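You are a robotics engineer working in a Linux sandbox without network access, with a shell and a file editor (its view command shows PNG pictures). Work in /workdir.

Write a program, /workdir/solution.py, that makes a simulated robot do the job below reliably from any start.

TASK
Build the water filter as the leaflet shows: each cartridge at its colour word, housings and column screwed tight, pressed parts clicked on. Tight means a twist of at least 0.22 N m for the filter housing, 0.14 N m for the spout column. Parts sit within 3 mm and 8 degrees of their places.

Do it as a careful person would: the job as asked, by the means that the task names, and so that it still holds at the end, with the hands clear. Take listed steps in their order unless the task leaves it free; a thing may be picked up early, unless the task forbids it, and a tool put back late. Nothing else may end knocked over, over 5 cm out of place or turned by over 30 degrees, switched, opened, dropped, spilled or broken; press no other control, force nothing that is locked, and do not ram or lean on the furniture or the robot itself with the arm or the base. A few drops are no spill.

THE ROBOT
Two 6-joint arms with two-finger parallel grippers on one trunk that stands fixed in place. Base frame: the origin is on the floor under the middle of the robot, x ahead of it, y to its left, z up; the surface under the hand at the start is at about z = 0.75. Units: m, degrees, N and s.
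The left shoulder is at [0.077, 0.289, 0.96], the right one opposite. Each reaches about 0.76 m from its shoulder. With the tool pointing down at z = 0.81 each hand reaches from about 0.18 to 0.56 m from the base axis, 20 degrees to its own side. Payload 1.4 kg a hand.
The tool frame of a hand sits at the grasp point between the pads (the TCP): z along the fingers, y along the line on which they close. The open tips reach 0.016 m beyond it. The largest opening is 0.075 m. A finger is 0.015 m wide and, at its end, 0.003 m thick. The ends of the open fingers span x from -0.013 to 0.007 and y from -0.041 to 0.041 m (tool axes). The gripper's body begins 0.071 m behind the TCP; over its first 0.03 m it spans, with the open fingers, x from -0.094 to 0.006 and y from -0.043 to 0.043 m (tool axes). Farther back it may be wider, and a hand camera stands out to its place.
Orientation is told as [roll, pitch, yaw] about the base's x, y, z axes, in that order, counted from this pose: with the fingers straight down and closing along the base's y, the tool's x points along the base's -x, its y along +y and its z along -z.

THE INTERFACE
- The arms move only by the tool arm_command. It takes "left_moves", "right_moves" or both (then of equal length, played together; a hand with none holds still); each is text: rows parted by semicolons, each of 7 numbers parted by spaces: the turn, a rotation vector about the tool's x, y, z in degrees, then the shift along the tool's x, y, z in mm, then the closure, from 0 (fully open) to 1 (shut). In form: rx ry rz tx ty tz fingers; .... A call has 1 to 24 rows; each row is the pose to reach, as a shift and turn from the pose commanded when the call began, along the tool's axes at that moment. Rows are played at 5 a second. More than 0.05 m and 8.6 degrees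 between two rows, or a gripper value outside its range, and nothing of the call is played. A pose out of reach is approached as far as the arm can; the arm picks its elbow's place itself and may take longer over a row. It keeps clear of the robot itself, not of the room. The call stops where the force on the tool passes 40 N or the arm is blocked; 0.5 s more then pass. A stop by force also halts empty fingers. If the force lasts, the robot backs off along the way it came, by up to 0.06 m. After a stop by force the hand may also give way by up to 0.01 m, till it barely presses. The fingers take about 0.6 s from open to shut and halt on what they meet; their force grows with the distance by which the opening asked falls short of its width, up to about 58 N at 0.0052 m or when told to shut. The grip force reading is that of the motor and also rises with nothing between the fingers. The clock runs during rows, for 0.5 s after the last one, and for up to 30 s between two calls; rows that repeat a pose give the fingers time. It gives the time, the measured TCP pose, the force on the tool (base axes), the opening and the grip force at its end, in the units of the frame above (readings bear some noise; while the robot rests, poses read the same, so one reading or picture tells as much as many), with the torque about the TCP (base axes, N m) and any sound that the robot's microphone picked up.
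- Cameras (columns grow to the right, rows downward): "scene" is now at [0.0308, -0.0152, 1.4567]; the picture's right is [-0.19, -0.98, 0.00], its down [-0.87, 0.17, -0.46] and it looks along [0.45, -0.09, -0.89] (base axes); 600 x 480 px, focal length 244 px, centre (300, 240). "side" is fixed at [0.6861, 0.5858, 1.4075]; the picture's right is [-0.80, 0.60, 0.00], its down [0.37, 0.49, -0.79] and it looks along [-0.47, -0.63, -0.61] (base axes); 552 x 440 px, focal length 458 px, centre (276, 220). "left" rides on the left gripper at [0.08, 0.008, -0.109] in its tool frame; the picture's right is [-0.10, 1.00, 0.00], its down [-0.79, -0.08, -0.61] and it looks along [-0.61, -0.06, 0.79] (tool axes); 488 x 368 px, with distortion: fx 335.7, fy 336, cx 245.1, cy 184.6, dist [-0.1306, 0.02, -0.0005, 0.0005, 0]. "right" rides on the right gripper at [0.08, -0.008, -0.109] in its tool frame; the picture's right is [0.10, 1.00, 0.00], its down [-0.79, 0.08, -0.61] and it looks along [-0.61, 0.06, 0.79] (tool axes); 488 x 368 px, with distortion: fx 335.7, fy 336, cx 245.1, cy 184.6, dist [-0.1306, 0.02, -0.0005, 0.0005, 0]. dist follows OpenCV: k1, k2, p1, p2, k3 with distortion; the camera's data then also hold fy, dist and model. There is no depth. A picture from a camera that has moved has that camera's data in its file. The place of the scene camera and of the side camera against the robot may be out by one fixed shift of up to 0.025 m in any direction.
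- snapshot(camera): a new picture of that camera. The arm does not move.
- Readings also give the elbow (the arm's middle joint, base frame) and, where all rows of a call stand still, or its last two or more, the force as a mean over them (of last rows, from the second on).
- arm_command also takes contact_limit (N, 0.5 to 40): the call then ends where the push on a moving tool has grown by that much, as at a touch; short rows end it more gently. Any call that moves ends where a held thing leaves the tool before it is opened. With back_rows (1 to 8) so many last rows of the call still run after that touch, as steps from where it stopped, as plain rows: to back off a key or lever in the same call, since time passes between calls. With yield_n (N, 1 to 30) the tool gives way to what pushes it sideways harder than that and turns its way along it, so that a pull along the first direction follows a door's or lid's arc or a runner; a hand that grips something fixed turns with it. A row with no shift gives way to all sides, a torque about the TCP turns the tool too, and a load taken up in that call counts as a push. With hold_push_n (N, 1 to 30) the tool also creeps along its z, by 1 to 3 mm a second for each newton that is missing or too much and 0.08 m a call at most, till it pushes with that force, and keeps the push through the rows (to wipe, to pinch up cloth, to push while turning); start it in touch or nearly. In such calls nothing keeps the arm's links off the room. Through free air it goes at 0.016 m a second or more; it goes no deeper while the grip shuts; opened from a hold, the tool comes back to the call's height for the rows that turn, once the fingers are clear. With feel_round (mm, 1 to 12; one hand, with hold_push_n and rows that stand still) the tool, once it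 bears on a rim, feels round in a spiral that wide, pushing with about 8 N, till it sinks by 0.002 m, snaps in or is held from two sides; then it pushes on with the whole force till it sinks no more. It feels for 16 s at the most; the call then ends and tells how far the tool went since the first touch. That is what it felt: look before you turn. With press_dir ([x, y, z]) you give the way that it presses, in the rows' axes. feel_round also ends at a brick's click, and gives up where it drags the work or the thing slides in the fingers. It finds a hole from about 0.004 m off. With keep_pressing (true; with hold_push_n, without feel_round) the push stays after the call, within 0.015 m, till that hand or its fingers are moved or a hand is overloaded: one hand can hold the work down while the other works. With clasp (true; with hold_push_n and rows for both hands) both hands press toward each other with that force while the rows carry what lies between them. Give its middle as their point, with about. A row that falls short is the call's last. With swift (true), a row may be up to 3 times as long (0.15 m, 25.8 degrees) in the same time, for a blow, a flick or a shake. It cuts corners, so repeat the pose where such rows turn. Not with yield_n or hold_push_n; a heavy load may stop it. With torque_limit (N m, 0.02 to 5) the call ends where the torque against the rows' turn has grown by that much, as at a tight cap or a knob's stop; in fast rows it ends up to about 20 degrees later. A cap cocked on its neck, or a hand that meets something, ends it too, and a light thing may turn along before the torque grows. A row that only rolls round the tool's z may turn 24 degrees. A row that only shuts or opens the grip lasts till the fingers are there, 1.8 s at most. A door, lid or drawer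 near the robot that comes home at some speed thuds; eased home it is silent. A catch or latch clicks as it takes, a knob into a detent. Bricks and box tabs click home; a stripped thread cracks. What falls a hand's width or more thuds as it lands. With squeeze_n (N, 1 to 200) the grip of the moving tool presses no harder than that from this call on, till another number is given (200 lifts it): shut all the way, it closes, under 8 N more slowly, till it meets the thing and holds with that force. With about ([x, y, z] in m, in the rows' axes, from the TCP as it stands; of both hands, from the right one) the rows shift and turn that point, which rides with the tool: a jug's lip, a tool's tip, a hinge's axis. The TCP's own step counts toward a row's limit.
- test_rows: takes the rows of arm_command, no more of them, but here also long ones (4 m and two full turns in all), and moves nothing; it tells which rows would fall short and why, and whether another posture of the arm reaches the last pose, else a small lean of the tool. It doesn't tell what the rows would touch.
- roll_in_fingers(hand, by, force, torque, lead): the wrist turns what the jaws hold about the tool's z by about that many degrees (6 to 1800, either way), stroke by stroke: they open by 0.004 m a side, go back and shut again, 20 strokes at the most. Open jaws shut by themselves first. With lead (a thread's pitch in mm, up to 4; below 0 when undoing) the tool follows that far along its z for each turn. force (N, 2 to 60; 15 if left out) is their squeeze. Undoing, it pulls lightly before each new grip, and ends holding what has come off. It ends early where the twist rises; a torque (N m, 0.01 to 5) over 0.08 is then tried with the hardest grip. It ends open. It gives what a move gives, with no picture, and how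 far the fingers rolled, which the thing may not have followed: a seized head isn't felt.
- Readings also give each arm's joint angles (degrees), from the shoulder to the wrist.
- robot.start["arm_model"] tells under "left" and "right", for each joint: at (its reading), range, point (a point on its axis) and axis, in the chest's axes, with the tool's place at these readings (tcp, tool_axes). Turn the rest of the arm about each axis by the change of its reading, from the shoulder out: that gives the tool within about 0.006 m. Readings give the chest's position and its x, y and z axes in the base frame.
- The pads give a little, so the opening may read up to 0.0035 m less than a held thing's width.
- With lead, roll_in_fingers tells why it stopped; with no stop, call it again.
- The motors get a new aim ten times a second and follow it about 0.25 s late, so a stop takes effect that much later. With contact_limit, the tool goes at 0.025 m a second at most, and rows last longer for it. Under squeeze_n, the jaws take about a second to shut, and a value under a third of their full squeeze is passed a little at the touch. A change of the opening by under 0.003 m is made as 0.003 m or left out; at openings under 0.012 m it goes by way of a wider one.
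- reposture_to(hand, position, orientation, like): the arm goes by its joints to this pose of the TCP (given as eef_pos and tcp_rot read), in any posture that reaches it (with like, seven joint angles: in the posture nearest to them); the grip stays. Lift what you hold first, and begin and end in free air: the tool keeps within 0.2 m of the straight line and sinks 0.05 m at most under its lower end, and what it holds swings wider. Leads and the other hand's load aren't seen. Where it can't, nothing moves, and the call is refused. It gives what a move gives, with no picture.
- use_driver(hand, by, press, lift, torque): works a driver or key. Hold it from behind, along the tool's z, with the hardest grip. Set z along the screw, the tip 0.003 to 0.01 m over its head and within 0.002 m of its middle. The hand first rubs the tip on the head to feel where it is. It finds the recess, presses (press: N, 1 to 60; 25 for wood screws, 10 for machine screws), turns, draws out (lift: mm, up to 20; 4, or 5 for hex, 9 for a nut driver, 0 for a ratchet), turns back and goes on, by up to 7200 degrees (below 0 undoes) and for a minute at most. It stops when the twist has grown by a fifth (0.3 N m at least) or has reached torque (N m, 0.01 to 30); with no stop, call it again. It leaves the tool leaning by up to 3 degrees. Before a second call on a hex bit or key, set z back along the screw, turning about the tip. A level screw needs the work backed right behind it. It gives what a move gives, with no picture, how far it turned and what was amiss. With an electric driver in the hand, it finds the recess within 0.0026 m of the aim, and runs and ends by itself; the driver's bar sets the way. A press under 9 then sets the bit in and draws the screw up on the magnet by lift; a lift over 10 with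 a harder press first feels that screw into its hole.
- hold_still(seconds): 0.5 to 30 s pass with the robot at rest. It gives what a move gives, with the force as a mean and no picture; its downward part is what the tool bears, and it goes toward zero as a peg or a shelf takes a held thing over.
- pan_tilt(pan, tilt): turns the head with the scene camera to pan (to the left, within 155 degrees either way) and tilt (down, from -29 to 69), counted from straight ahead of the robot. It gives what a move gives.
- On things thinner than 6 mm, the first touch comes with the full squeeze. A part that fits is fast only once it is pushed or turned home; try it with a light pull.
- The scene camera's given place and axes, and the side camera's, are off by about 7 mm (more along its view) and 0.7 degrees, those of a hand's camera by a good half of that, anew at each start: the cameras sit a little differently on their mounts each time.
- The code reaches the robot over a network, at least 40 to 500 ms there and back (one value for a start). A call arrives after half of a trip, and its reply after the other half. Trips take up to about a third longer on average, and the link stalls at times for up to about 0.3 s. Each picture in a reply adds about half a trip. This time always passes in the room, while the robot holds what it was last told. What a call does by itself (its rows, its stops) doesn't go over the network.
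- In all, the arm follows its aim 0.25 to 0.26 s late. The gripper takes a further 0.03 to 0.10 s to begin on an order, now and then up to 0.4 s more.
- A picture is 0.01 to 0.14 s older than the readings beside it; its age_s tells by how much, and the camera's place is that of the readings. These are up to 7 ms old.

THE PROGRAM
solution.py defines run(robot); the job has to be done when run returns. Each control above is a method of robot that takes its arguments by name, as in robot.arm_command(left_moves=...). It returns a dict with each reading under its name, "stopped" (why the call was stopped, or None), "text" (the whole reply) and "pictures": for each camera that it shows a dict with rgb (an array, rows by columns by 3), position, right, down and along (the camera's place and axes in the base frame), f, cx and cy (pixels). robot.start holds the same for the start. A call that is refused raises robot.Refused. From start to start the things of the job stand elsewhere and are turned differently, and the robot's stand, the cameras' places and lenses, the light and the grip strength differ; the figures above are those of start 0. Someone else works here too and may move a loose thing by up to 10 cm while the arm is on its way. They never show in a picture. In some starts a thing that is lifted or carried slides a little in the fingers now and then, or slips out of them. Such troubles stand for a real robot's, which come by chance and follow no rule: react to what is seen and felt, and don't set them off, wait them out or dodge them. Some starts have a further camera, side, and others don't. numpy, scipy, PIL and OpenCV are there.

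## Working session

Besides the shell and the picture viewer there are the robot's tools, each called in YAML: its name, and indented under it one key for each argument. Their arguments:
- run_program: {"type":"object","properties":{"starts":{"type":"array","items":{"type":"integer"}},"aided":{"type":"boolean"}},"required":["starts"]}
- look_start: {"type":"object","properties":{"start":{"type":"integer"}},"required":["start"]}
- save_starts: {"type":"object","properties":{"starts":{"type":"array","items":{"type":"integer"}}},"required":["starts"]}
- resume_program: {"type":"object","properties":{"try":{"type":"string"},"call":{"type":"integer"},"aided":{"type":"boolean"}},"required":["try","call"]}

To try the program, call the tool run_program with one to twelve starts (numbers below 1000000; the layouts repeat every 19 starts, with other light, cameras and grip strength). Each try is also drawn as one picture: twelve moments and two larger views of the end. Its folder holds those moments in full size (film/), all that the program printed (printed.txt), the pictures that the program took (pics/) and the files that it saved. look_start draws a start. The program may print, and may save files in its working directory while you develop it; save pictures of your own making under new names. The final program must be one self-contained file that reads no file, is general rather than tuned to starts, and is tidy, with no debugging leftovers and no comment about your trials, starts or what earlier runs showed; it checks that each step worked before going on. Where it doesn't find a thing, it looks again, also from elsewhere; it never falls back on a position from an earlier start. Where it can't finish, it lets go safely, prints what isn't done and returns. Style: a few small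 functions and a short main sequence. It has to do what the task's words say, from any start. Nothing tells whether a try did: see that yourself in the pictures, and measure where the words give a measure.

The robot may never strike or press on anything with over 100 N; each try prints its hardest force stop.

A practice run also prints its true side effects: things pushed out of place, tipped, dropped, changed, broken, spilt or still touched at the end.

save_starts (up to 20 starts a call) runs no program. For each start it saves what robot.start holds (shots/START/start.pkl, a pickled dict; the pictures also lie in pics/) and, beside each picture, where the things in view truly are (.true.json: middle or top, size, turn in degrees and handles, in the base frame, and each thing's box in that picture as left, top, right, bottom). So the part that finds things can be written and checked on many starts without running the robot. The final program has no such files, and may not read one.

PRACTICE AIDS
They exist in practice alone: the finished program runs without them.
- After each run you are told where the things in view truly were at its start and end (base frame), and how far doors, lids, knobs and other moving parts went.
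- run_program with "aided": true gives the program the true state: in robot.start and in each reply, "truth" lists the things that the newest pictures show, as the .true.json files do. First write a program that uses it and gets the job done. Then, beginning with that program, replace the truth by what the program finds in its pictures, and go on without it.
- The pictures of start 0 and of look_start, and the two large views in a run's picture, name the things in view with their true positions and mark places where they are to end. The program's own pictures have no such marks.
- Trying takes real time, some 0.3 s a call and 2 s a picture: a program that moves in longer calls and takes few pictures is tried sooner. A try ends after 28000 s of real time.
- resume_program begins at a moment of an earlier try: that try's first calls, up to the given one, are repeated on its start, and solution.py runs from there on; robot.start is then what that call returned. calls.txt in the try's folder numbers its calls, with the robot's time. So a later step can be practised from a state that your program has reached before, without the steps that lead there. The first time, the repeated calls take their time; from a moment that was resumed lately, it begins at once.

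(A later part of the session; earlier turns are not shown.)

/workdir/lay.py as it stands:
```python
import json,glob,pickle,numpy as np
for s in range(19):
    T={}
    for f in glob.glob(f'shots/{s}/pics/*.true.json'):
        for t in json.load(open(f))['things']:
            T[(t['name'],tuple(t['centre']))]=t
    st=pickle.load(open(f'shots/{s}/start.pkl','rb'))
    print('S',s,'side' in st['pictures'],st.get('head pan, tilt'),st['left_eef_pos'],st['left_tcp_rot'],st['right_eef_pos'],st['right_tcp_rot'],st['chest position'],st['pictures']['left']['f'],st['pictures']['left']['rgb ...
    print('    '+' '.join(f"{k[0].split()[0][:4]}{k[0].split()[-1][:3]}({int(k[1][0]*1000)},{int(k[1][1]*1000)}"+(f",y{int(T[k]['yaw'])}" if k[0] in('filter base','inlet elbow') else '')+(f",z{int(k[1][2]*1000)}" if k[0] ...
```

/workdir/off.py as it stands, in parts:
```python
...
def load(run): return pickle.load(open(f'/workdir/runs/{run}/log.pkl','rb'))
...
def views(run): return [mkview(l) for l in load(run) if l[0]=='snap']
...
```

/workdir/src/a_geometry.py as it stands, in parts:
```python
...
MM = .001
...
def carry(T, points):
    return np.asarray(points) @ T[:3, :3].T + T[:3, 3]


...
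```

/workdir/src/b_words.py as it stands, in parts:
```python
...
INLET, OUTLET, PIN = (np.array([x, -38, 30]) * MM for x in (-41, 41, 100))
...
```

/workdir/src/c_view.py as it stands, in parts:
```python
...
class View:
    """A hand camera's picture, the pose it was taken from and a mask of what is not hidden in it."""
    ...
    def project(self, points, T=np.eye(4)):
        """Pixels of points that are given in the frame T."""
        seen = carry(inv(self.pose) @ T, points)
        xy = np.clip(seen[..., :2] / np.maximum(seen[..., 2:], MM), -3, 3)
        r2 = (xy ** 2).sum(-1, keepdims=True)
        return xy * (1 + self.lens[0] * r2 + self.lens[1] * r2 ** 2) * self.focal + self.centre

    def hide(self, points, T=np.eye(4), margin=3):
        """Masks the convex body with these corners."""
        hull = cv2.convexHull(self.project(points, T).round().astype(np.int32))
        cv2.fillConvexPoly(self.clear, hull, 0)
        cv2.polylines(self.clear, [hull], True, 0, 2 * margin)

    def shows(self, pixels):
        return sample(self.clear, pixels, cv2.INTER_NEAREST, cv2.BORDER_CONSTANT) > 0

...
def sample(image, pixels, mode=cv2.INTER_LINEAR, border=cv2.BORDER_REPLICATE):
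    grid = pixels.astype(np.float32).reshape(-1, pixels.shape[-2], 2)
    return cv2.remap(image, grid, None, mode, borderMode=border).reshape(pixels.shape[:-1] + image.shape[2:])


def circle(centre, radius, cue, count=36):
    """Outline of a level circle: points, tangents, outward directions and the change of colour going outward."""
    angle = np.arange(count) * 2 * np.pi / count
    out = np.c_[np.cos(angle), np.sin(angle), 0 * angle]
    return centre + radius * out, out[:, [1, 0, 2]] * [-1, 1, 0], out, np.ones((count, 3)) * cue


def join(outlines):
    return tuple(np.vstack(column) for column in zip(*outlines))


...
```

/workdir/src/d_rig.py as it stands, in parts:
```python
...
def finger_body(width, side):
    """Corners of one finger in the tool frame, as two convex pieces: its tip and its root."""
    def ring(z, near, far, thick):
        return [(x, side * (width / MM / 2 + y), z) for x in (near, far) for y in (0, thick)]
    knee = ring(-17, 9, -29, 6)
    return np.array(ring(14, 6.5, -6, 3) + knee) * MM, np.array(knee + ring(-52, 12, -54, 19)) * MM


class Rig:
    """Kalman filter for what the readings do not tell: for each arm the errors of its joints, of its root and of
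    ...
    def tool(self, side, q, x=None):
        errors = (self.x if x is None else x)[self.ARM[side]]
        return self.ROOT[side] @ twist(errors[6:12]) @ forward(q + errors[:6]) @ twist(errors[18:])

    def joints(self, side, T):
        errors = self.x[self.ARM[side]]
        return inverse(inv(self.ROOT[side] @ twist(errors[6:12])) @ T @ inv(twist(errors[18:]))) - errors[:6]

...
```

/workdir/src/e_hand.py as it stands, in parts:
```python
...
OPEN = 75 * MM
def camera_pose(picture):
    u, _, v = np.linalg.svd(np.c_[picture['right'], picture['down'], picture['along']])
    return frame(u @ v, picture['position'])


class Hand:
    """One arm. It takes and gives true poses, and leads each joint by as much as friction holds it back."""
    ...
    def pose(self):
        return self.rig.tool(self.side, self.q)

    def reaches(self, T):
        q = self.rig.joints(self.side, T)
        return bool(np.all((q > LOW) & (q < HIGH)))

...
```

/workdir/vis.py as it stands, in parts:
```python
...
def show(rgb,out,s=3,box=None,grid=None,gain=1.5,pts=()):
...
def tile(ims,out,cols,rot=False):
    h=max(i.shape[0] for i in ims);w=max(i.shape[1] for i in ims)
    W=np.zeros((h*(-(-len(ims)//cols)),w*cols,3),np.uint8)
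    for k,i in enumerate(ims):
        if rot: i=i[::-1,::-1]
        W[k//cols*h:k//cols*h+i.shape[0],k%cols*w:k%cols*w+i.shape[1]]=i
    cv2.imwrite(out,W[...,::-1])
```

View /workdir/v/a.png

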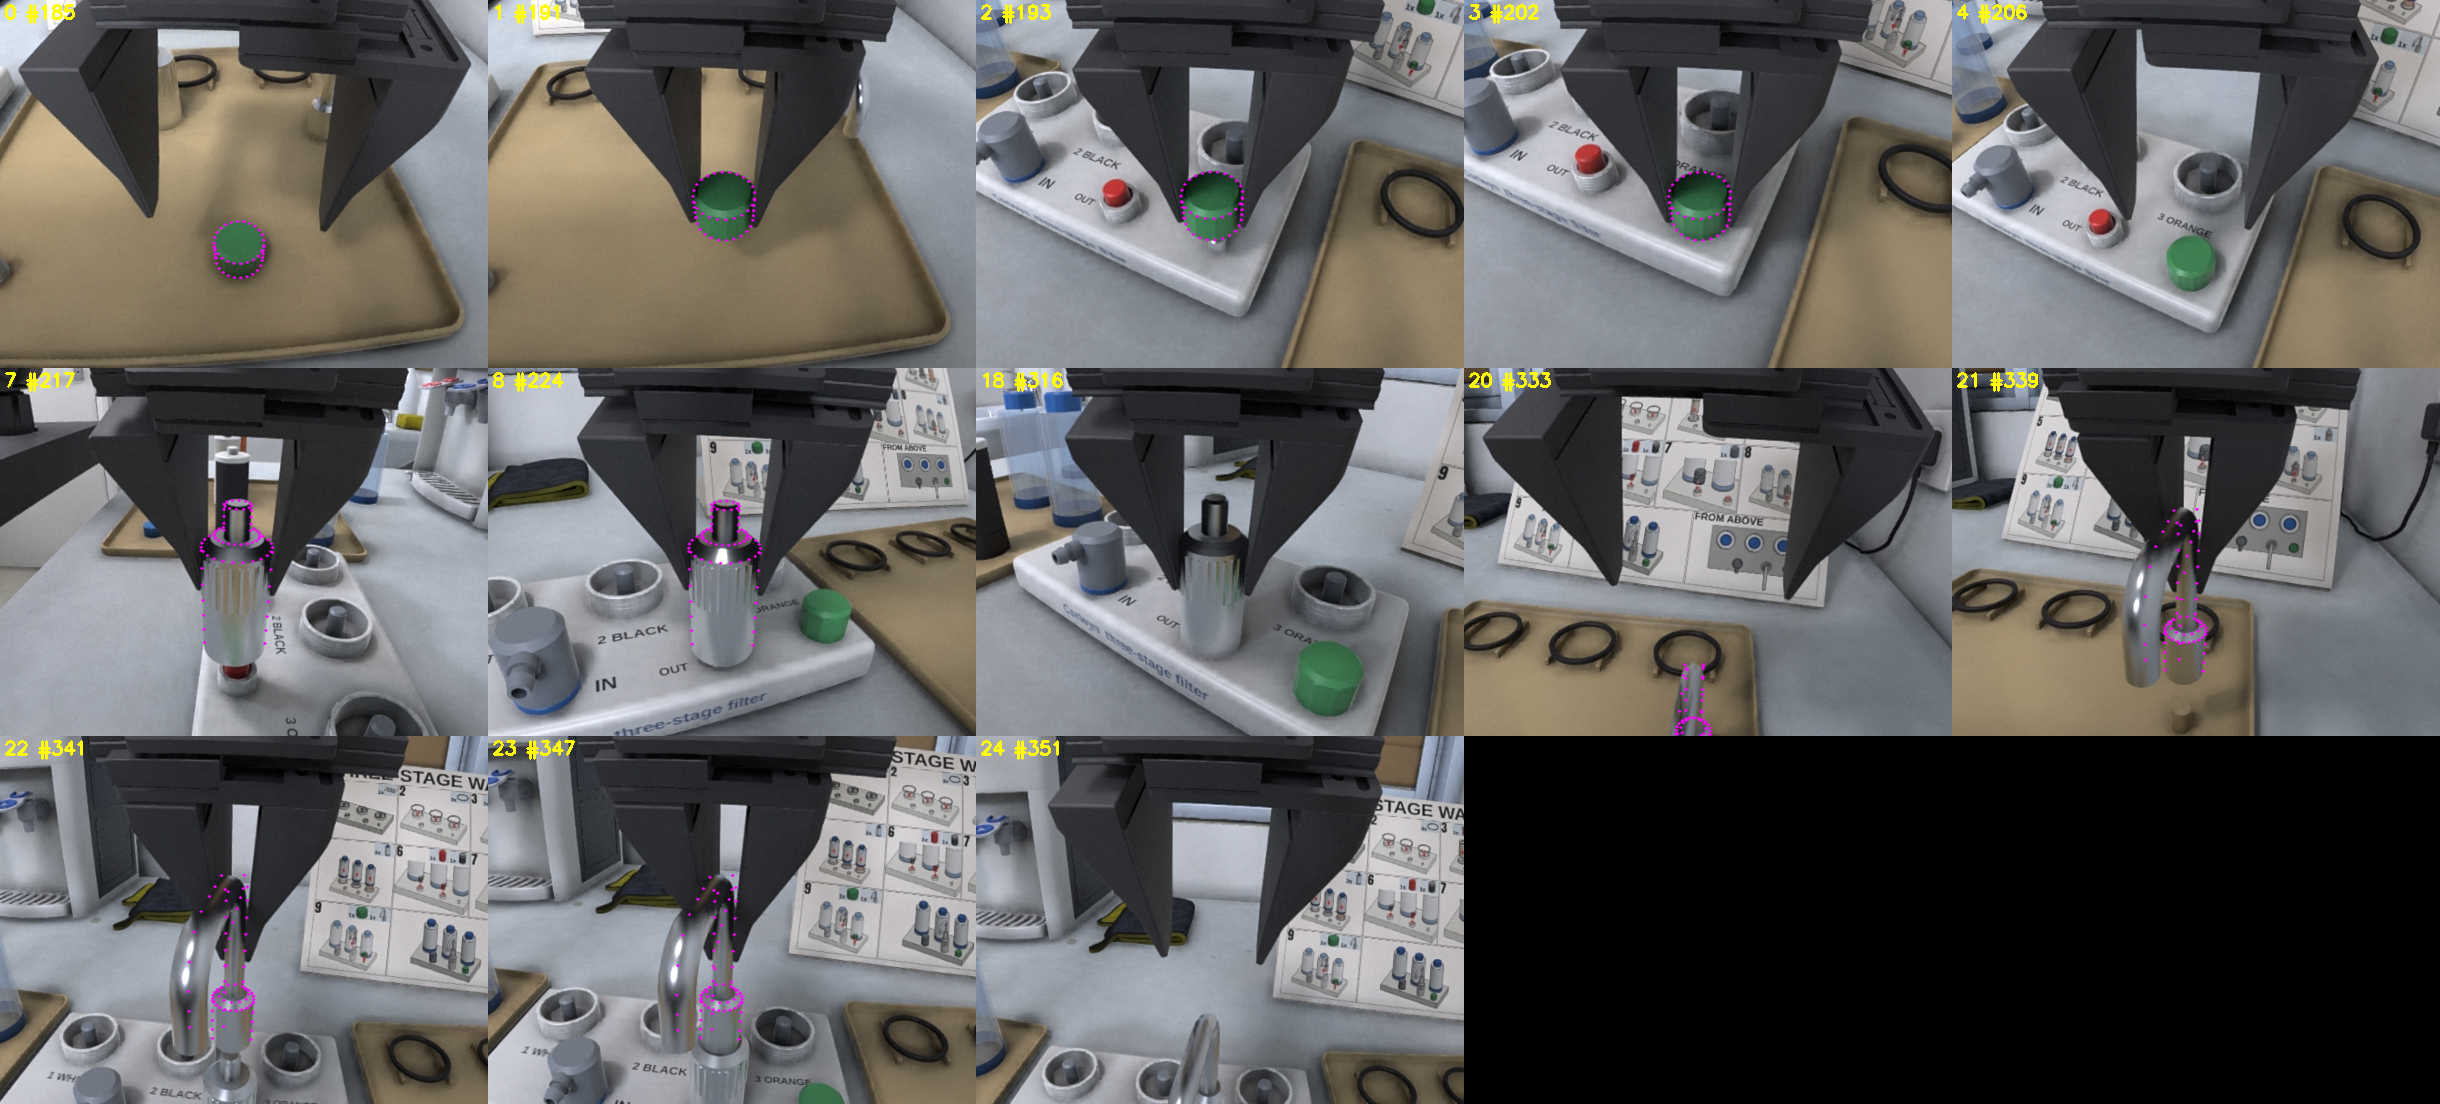

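```bash
cd /workdir
python3 lay.py | grep '^S' | cut -c1-170
cat > cov.py <<'E'
from off import *
import pickle
st=pickle.load(open('shots/0/start.pkl','rb'))
class Rb: start=st
rig=Rig();H={s:Hand(Rb,rig,s) for s in('left','right')}
X,Y=np.meshgrid(np.arange(.14,.80,.01),np.arange(-.66,.58,.01),indexing='ij');P=np.dstack([X,Y,0*X+.77])
def cover(side,T,w=OPEN):
    v=View(st['pictures'][side],T@H[side].mount)
    for piece in finger_body(w,-1)+finger_body(w,1): v.hide(piece,T,8)
    v.hide(np.array([(x,y,z) for x in(12,-60) for y in(-75,75) for z in(-50,-70)])*MM,T)
    v.clear[:8]=v.clear[-8:]=0;v.clear[:,:8]=v.clear[:,-8:]=0
    d=norm(P-v.pose[:3,3],axis=2);return v.shows(v.project(P))*(d<.56)*((P-v.pose[:3,3])@v.pose[:3,2]>.1)
if __name__=='__main__':
    C=[]
    for side,sg in(('left',1),('right',-1)):
        for x in(.26,.32,.38,.44,.5):
            for y in(.0,.12,.24,.36,.44):
                for p in(-25,-10,5,20,35):
                    for yaw in(-60,-30,0,30):
                        T=tool([x,sg*y,.97],p,yaw*sg)
                        if H[side].reaches(T) and norm((T@H[side].mount)[:2,3]-H[side].root[:2,3])>.13: C.append((side,x,y,p,yaw,cover(side,T)))
    need=((X>.15)&(X<.76)&(Y>-.62)&(Y<.52))*1.;n=0*X
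    for k in range(18):
        c=max(C,key=lambda c:(c[5]*need*.25**n).sum());n+=c[5];print(c[:5],[(((n>=j)*need).sum()/need.sum()).round(2) for j in(1,2,3)])
E
python3 cov.py
```

```text
S 0 True [-11.2, 62.9] [0.3214, 0.0993, 0.9799] [-1.1, -0.9, -0.1] [0.2944, -0.1566, 0.9985] [0.5, 0.0, 0.0] [0.0001, -0.0, 0.9599] 335.7 (368, 488, 3)
S 1 True None [0.2832, 0.4344, 1.0081] [0.4, 0.1, 0.0] [0.2411, -0.4888, 1.0042] [-0.6, -0.2, -0.3] [0.0001, -0.0, 0.9598] 335.7 (368, 488, 3)
S 2 True None [0.2921, 0.4171, 0.9769] [0.8, 0.5, 0.1] [0.3417, -0.1988, 0.9789] [0.8, -0.5, 0.1] [-0.0001, -0.0, 0.9601] 335.7 (368, 488, 3)
S 3 True None [0.3169, 0.1155, 0.9791] [0.2, -0.9, 0.0] [0.3405, -0.2014, 0.9791] [1.0, -0.7, -0.1] [-0.0002, -0.0, 0.96] 335.7 (368, 488, 3)
S 4 True None [0.3049, 0.1392, 0.979] [-0.2, -0.6, -0.2] [0.3017, -0.1404, 0.9789] [0.8, 0.0, 0.2] [0.0, 0.0, 0.9598] 335.7 (368, 488, 3)
S 5 True None [0.2911, 0.1656, 1.0088] [0.9, 0.1, -0.2] [0.265, -0.058, 1.0153] [0.7, -0.1, 0.7] [-0.0001, -0.0001, 0.9599] 335.7 (368, 488, 3)
S 6 True [-21.4, 60.0] [0.3031, 0.3875, 0.9767] [0.8, 1.1, 0.3] [0.3527, -0.3007, 0.9787] [0.5, -0.5, 0.7] [-0.0, -0.0001, 0.9599] 335.7 (368, 488, 3)
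S 7 True None [0.2876, 0.4227, 0.9753] [0.9, 0.7, 0.3] [0.2293, -0.5006, 0.9773] [-0.5, 0.4, -0.2] [-0.0, 0.0, 0.9599] 335.7 (368, 488, 3)
S 8 True None [0.279, 0.4363, 0.9756] [0.7, 0.8, 0.2] [0.3238, -0.2219, 0.979] [0.6, 0.4, 0.0] [-0.0, 0.0001, 0.9599] 335.7 (368, 488, 3)
S 9 True None [0.2515, 0.4769, 0.9763] [0.5, 0.1, 0.3] [0.2732, -0.4455, 0.9761] [-0.3, 0.1, -0.2] [-0.0, 0.0001, 0.96] 335.7 (368, 488, 3)
S 10 True None [0.2928, 0.4171, 0.9763] [0.9, 0.5, 0.3] [0.3102, -0.2439, 0.9791] [0.7, -0.4, 0.1] [0.0001, 0.0001, 0.9599] 335.7 (368, 488, 3)
S 11 True [-5.9, 65.9] [0.3012, 0.1505, 0.9788] [0.0, -0.9, -0.2] [0.311, -0.3036, 0.9799] [-0.6, -1.7, 0.0] [-0.0001, -0.0, 0.9599] 335.7 (368, 488, 3)
S 12 True [3.0, 59.5] [0.294, 0.1581, 0.9794] [-0.8, -0.2, 0.0] [0.3106, -0.1175, 0.9785] [0.5, 0.3, 0.2] [-0.0, 0.0001, 0.9601] 335.7 (368, 488, 3)
S 13 True None [0.2754, 0.4431, 0.9764] [-0.2, 0.9, 0.1] [0.2467, -0.4788, 0.9772] [0.0, 0.2, -0.3] [-0.0001, 0.0001, 0.96] 335.7 (368, 488, 3)
S 14 True None [0.2548, 0.4701, 0.9769] [0.0, 0.3, 0.1] [0.2703, -0.455, 0.9768] [-0.6, 0.6, -0.2] [-0.0002, 0.0001, 0.9598] 335.7 (368, 488, 3)
S 15 True None [0.2994, 0.1471, 0.9789] [-0.8, -0.3, -0.2] [0.2975, -0.1506, 0.9786] [0.8, -0.1, 0.0] [-0.0, -0.0, 0.96] 335.7 (368, 488, 3)
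S 16 True None [0.2669, 0.4531, 0.9758] [0.8, 0.5, 0.3] [0.3088, -0.13, 0.98] [1.4, -1.0, 0.3] [0.0002, -0.0, 0.96] 335.7 (368, 488, 3)
S 17 True None [0.2527, 0.4751, 0.9769] [0.1, -0.1, 0.2] [0.3035, -0.1394, 0.9789] [1.0, -0.4, 0.2] [-0.0002, -0.0001, 0.96] 335.7 (368, 488, 3)
S 18 True None [0.2889, 0.4198, 0.9772] [0.0, 0.3, 0.3] [0.3443, -0.1991, 0.9786] [-0.4, -0.8, 0.0] [-0.0001, 0.0, 0.96] 335.7 (368, 488, 3)
('left', 0.26, 0.0, 20, 30) [np.float64(0.23), np.float64(0.0), np.float64(0.0)]
('right', 0.26, 0.44, 20, -30) [np.float64(0.44), np.float64(0.01), np.float64(0.0)]
('left', 0.38, 0.12, 35, 30) [np.float64(0.6), np.float64(0.05), np.float64(0.0)]
('right', 0.44, 0.36, 35, 0) [np.float64(0.71), np.float64(0.11), np.float64(0.0)]
('left', 0.26, 0.36, 5, -30) [np.float64(0.79), np.float64(0.22), np.float64(0.01)]
('right', 0.26, 0.44, -10, -30) [np.float64(0.85), np.float64(0.3), np.float64(0.01)]
('right', 0.32, 0.24, 20, -60) [np.float64(0.89), np.float64(0.44), np.float64(0.07)]
('left', 0.44, 0.24, 35, 0) [np.float64(0.92), np.float64(0.55), np.float64(0.09)]
('left', 0.38, 0.44, -25, -60) [np.float64(0.96), np.float64(0.58), np.float64(0.12)]
('right', 0.26, 0.44, -10, 30) [np.float64(0.98), np.float64(0.65), np.float64(0.17)]
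('right', 0.44, 0.24, 20, 30) [np.float64(0.99), np.float64(0.75), np.float64(0.23)]
('left', 0.38, 0.36, 20, -30) [np.float64(0.99), np.float64(0.8), np.float64(0.37)]
('right', 0.32, 0.36, 20, -60) [np.float64(0.99), np.float64(0.84), np.float64(0.48)]
('right', 0.26, 0.44, -25, -30) [np.float64(1.0), np.float64(0.88), np.float64(0.52)]
('left', 0.26, 0.44, -25, -30) [np.float64(1.0), np.float64(0.92), np.float64(0.54)]
('right', 0.44, 0.36, 20, 30) [np.float64(1.0), np.float64(0.95), np.float64(0.61)]
('right', 0.32, 0.12, 20, -60) [np.float64(1.0), np.float64(0.96), np.float64(0.7)]
('left', 0.5, 0.24, 35, 0) [np.float64(1.0), np.float64(0.97), np.float64(0.75)]
```

```bash
cd /workdir; cat > cov2.py <<'E'
from cov import *
def pattern(rings,z=.96):
    n=0*X;k=0
    for side,sg in(('left',1),('right',-1)):
        for r,p,sw in rings:
            for s in sw:
                yaw=-sg*s;T=tool(H[side].root[:3,3]*[1,1,0]+[r*np.cos(rad(yaw)),r*np.sin(rad(yaw)),z],p,yaw)
                if not H[side].reaches(T): print('unreach',r,p,s)
                n+=cover(side,T);k+=1
    print(k,rings);print('\n'.join(''.join(str(int(min(9,c))) for c in row[::-2]) for row in n[::-3]))
pattern([(.25,-18,(-35,5,45)),(.27,8,(50,25,0,-25)),(.42,18,(-25,-5,15,35))])
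E
python3 cov2.py
```

```text
unreach 0.25 -18 -35
unreach 0.25 -18 5
unreach 0.25 -18 45
unreach 0.25 -18 -35
unreach 0.25 -18 5
unreach 0.25 -18 45
22 [(0.25, -18, (-35, 5, 45)), (0.27, 8, (50, 25, 0, -25)), (0.42, 18, (-25, -5, 15, 35))]
11110011233333321001122332212212233321100122333332110011111100
21111011233333321001233334322223433332100123333332110111122211
22211001333333331001334444423324444433110133333333100112222222
22221001233333331012444444421124444444210133333332100122222222
22222102233444423233455555420024455554332334444332201222222221
22222233244555544556655556531115665556655445555442332222222221
33233333244555655557556675534435576665655556555442333332333211
44443333224556554456566766666666667665654455655422333344443110
44444333323566565444467667888889766764344565665323333444443221
34444443323456555442356777888888777663244555654323344444432211
23333333101345554431235778778877877542144455543101333333322111
23333322212355555433545567766767765544335555553212222333321111
01223332222366667657555555564465555555656766665222233322101111
00124444323566677777766666646645666667777776665323444322000111
11234444332346777768766688656666887667877777643233444432111111
22224444444345545777767887755557788777687545543434444422221111
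12223333332223333334568876665566678865533333322233333322211111
11223322222222233332234666666666666432223332222222223322111111
11012222222222212222222445656656544222222212222222222210112221
11111111111100111222233344544445443222222111001111111111111111
11111111110000111112233334322223433332211110000011111111111111
11111110000001111111223333444444333222111111100000011111111110
```

```bash
cd /workdir; cat > t5.py <<'E'
from cov import *
for z in(.93,.95,.97):
  for r in(.2,.24,.28,.32,.4): print(z,r,[p for p in range(-30,40,5) if H['left'].reaches(tool([.06+r,.3,z],p,0))][:1],end=' | ')
  print()
E
python3 t5.py; sed -i '$d' cov2.py; echo "pattern([(.25,-8,(-35,5,45)),(.27,10,(55,25,0,-25)),(.42,20,(-25,-5,15,35))],.95)" >> cov2.py; python3 cov2.py
```

```text
0.93 0.2 [-25] | 0.93 0.24 [-20] | 0.93 0.28 [-15] | 0.93 0.32 [-10] | 0.93 0.4 [0] | 
0.95 0.2 [-20] | 0.95 0.24 [-15] | 0.95 0.28 [-15] | 0.95 0.32 [-10] | 0.95 0.4 [0] | 
0.97 0.2 [-15] | 0.97 0.24 [-10] | 0.97 0.28 [-10] | 0.97 0.32 [-5] | 0.97 0.4 [5] | 
22 [(0.25, -8, (-35, 5, 45)), (0.27, 10, (55, 25, 0, -25)), (0.42, 20, (-25, -5, 15, 35))]
11110011233333321001123332212212233321100123333332110011112110
22111011233333321001133344322233443331100123333333110011222221
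22211001233333331001334444423324444433100133333332100112222222
22221001233334321012445444421124444444210123433332200122222222
22222202233344433243455555420024455554342334444332201222222221
32222333244555554555656555431124555656455546555442333222232211
33433333234555555556556665446744566665655555555432333333333211
44443333224557655455566655689987556665654556755422333344443110
34444433323577655444466557999999865664344556775323334444442221
34444443323466555543464677899998776464345555664323344444432211
23344433101466664422344667789987766443134456664101334443322111
22333433212466665544555556788987655555445566664212234343221111
01234443323566665656665554586685455565656566665323344432101111
01234443333566667667776677844448777677766766665333344432101111
22234444334345677777777778775477877787777776543433444432222111
22224444444444545567787887676677788787765545444444444422221111
12222333332222224434557876766667678765434422222233333222211111
11222222222222211333344566766667665443333112222222222222111112
22111111111100011122233355556655553332221110001111111111222211
11111111100000000000112233443344332211000000000001111111111111
11111100000000000000011333444444331110000000000000001111111111
11110000000000001122223333444444333322221000000000000011111110
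```

```bash
cd /workdir; cat > cov3.py <<'E'
from cov import *
C=[]
for x in(.24,.28,.34,.4,.46):
    for y in(.05,.15,.25,.35,.45):
        for p in(-10,0,10,20,30):
            for yaw in(-90,-60,-30,0,30,60,90):
                T=tool([x,y,.955],p,yaw);cam=(T@H['left'].mount)[:3,3]
                if H['left'].reaches(T) and norm(cam[:2]-H['left'].root[:2,3])>.14 and abs(rig.joints('left',T)[5])<rad(100) and rig.joints('left',T)[2]>rad(-52):
                    d=norm(P-cam,axis=2);c=cover('left',T)*np.minimum((.42/d)**2,1);C.append((x,y,p,yaw,c))
def mirror(c):
    m=np.zeros_like(c);m[:,9:]=c[:,:8:-1];return m
print(Y[0,9],Y[0,-1])
need=((X>.155)&(X<.76)&(abs(Y)<.56))*np.where(X>.62,.5,1);n=0*X;sel=[]
for k in range(10):
    c=max(C,key=lambda c:(need*(1-.3**(n+c[4]+mirror(c[4])))).sum());n+=c[4]+mirror(c[4]);sel.append(c)
for it in range(2):
  for k in range(10):
    n-=sel[k][4]+mirror(sel[k][4]);c=sel[k]=max(C,key=lambda c:(need*(1-.3**(n+c[4]+mirror(c[4])))).sum());n+=c[4]+mirror(c[4])
print([c[:4] for c in sel]);print('\n'.join(''.join(str(int(min(9,c+.5))) for c in row[::-2]) for row in n[::-3]))
E
python3 cov3.py
```

```text
-0.57 0.5700000000000011
[(0.28, 0.15, 20, 60), (0.28, 0.35, 20, -60), (0.46, 0.25, 20, 90), (0.28, 0.25, 20, 60), (0.34, 0.05, 10, -60), (0.46, 0.35, 30, 0), (0.24, 0.45, 10, -30), (0.46, 0.05, 20, -90), (0.34, 0.35, 20, 90), (0.46, 0.25, 30, 0)]
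11111111111111111111111000100001000111111111111111111111110000
11122112211111111211111111111111111111112111111112211221110000
11222222223222222222222112221122211222222222222322222222110000
11222223333332232222322234333333432223222232233333322222110000
11222333333444444433333334444444433333334444444333333222110000
22233333344444555444343333444444333343444555444443333332220000
22223333334444454344443333455554333344443454444433333322220000
33332334344455554444344333444444333443444455554443433233330000
23343444554556555554444443344443344444455555655455444343320000
23333333334454445554555644434434446555455544454433333333320000
23334333455555535544344554334433455443445535555554333433320000
22344334566555555445544555444444555445544555555665433443220000
33344444556556655555544455445544554445555556655655444443330000
33444545555556655554444434445544434444455556655555545444330000
33334445554556655544444333455554333444445556655455544433330000
22333345554456544322233333455554333332223445654455543333220000
12233344443445332233333443344443344333332233544344443332210000
22344555554445433345444333334433333444543334544455555443220000
12333455554443344444444443324423344444444443344455554333210000
13333444544333444344444433332233334444443444333445444333310000
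23333344323333344334433333222222333334433443333323443333320000
22333333322223333322333322221122223333223333322223333333220000
```

```bash
cd /workdir; cat > t5.py <<'E'
from off import *
L=load('015_start11');V=views('015_start11');O=[l for l in L if l[0]=='other'];C=[l for l in L if l[0]=='cam']
def gripper(width):
    balls=[]
    for z in np.linspace(14.5,-58,10):
        near,far,thick=(np.interp(-z,(-16,17,52),v) for v in((6.5,9,12),(-6,-29,-54),(3,6,19)))
        balls+=[(x,side*(width/MM+thick)/2,z,thick/2) for x in np.linspace(near-thick/3,far+thick/3,int((near-far)/9)+2) for side in(-1,1)]
    balls+=[(x,y,z,14) for x in np.linspace(-80,-6,5) for y in np.linspace(-34,34,5) for z in(-79,-110)]
    balls+=[(-44,0,z,38) for z in(-140,-175,-210)]+[(x,0,-120,8) for x in(20,35,50,65)]+[(82,8,-112,20)]
    return np.array(balls)*MM
ims=[]
def draw(v,T,w,s=1.5):
    im=show(v.raw,None,s,gain=230/np.percentile(v.raw,97));G=gripper(w);px=v.project(G[:,:3],T);d=norm(carry(T,G[:,:3])-v.pose[:3,3],axis=1)
    for (u,y),r in zip(px,G[:,3]/d*v.focal[0]): cv2.circle(im,(int(u*s),int(y*s)),int(r*s),(255,0,255),1)
    return im
for c in C:
    if c[1]!='side':continue
    pic=dict(c[2],fy=c[2]['f'],dist=[0,0]);v=View(pic,camera_pose(pic));v.raw=pic['rgb'];ims.append(show(v.raw,None,1.5,gain=230/np.percentile(v.raw,97))[:400,250:750]);ims.append(draw(v,c[3],c[4])[:400,250:750])
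for v in V: ims.append(show(v.raw,None,1,gain=230/np.percentile(v.raw,97))[::-1,::-1])
tile(ims,'v/a.png',4)
E
python3 t5.py
```

```text
(no output)
```

View /workdir/v/a.png

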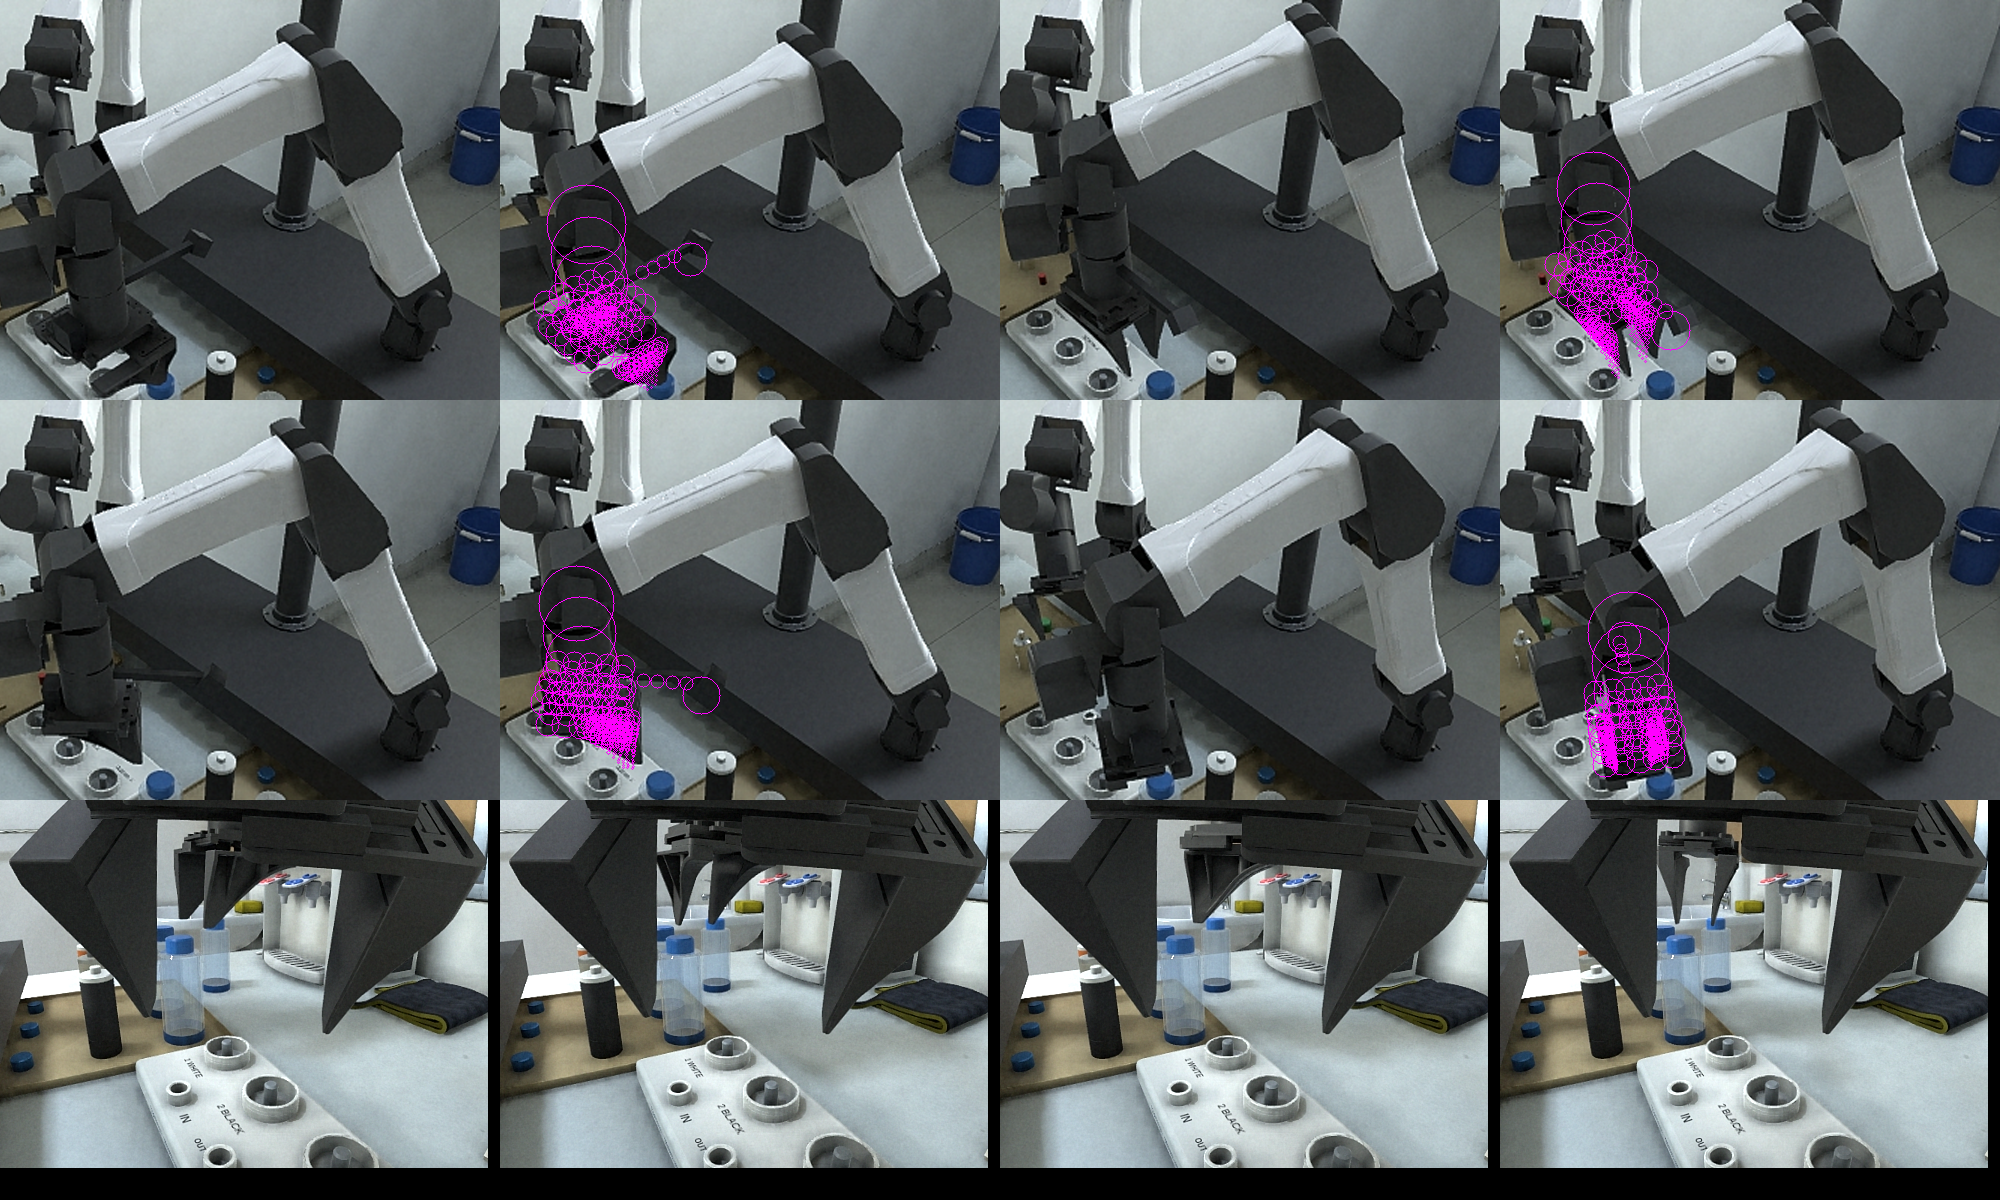

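```bash
cd /workdir; cat > t5.py <<'E'
from off import *
ims=[]
V=views('006_start4')
def top(v,c,z,half=.045,step=.0002):
    u,w=np.meshgrid(np.arange(half,-half,-step),np.arange(half,-half,-step));P=np.dstack([c[0]+w,c[1]+u,0*u+z]);im=np.clip(sample(v.raw.astype(np.float32),v.project(P),cv2.INTER_CUBIC)*1.7,0,255).astype(np.uint8)
    for k in range(25,450,50): im[k,::4]=im[::4,k]=255
    return im
ims+=[top(V[k],(.505,-.245),.761) for k in(28,29)]
def crop(v,p,s=4,w=56,h=56):
    u,y=v.project(np.array(p)).astype(int);return show(v.raw,None,s,box=(max(u-w,0),max(y-h,0),min(u+w,488),min(y+h,368)),gain=220/np.percentile(v.raw,97))[::-1,::-1]
ims+=[crop(V[k],(.32,-.3,.775)) for k in(13,14,15,16)]+[crop(V[k],(.305,-.235,.765),8,28,28) for k in(11,12)]
ims+=[crop(V[k],(.4425,-.317,.79),3,75,75) for k in(21,22,23)]+[crop(V[26],(.39,-.441,.8),3,75,75)]
tile(ims,'v/a.png',4)
E
python3 t5.py
```

```text
(no output)
```

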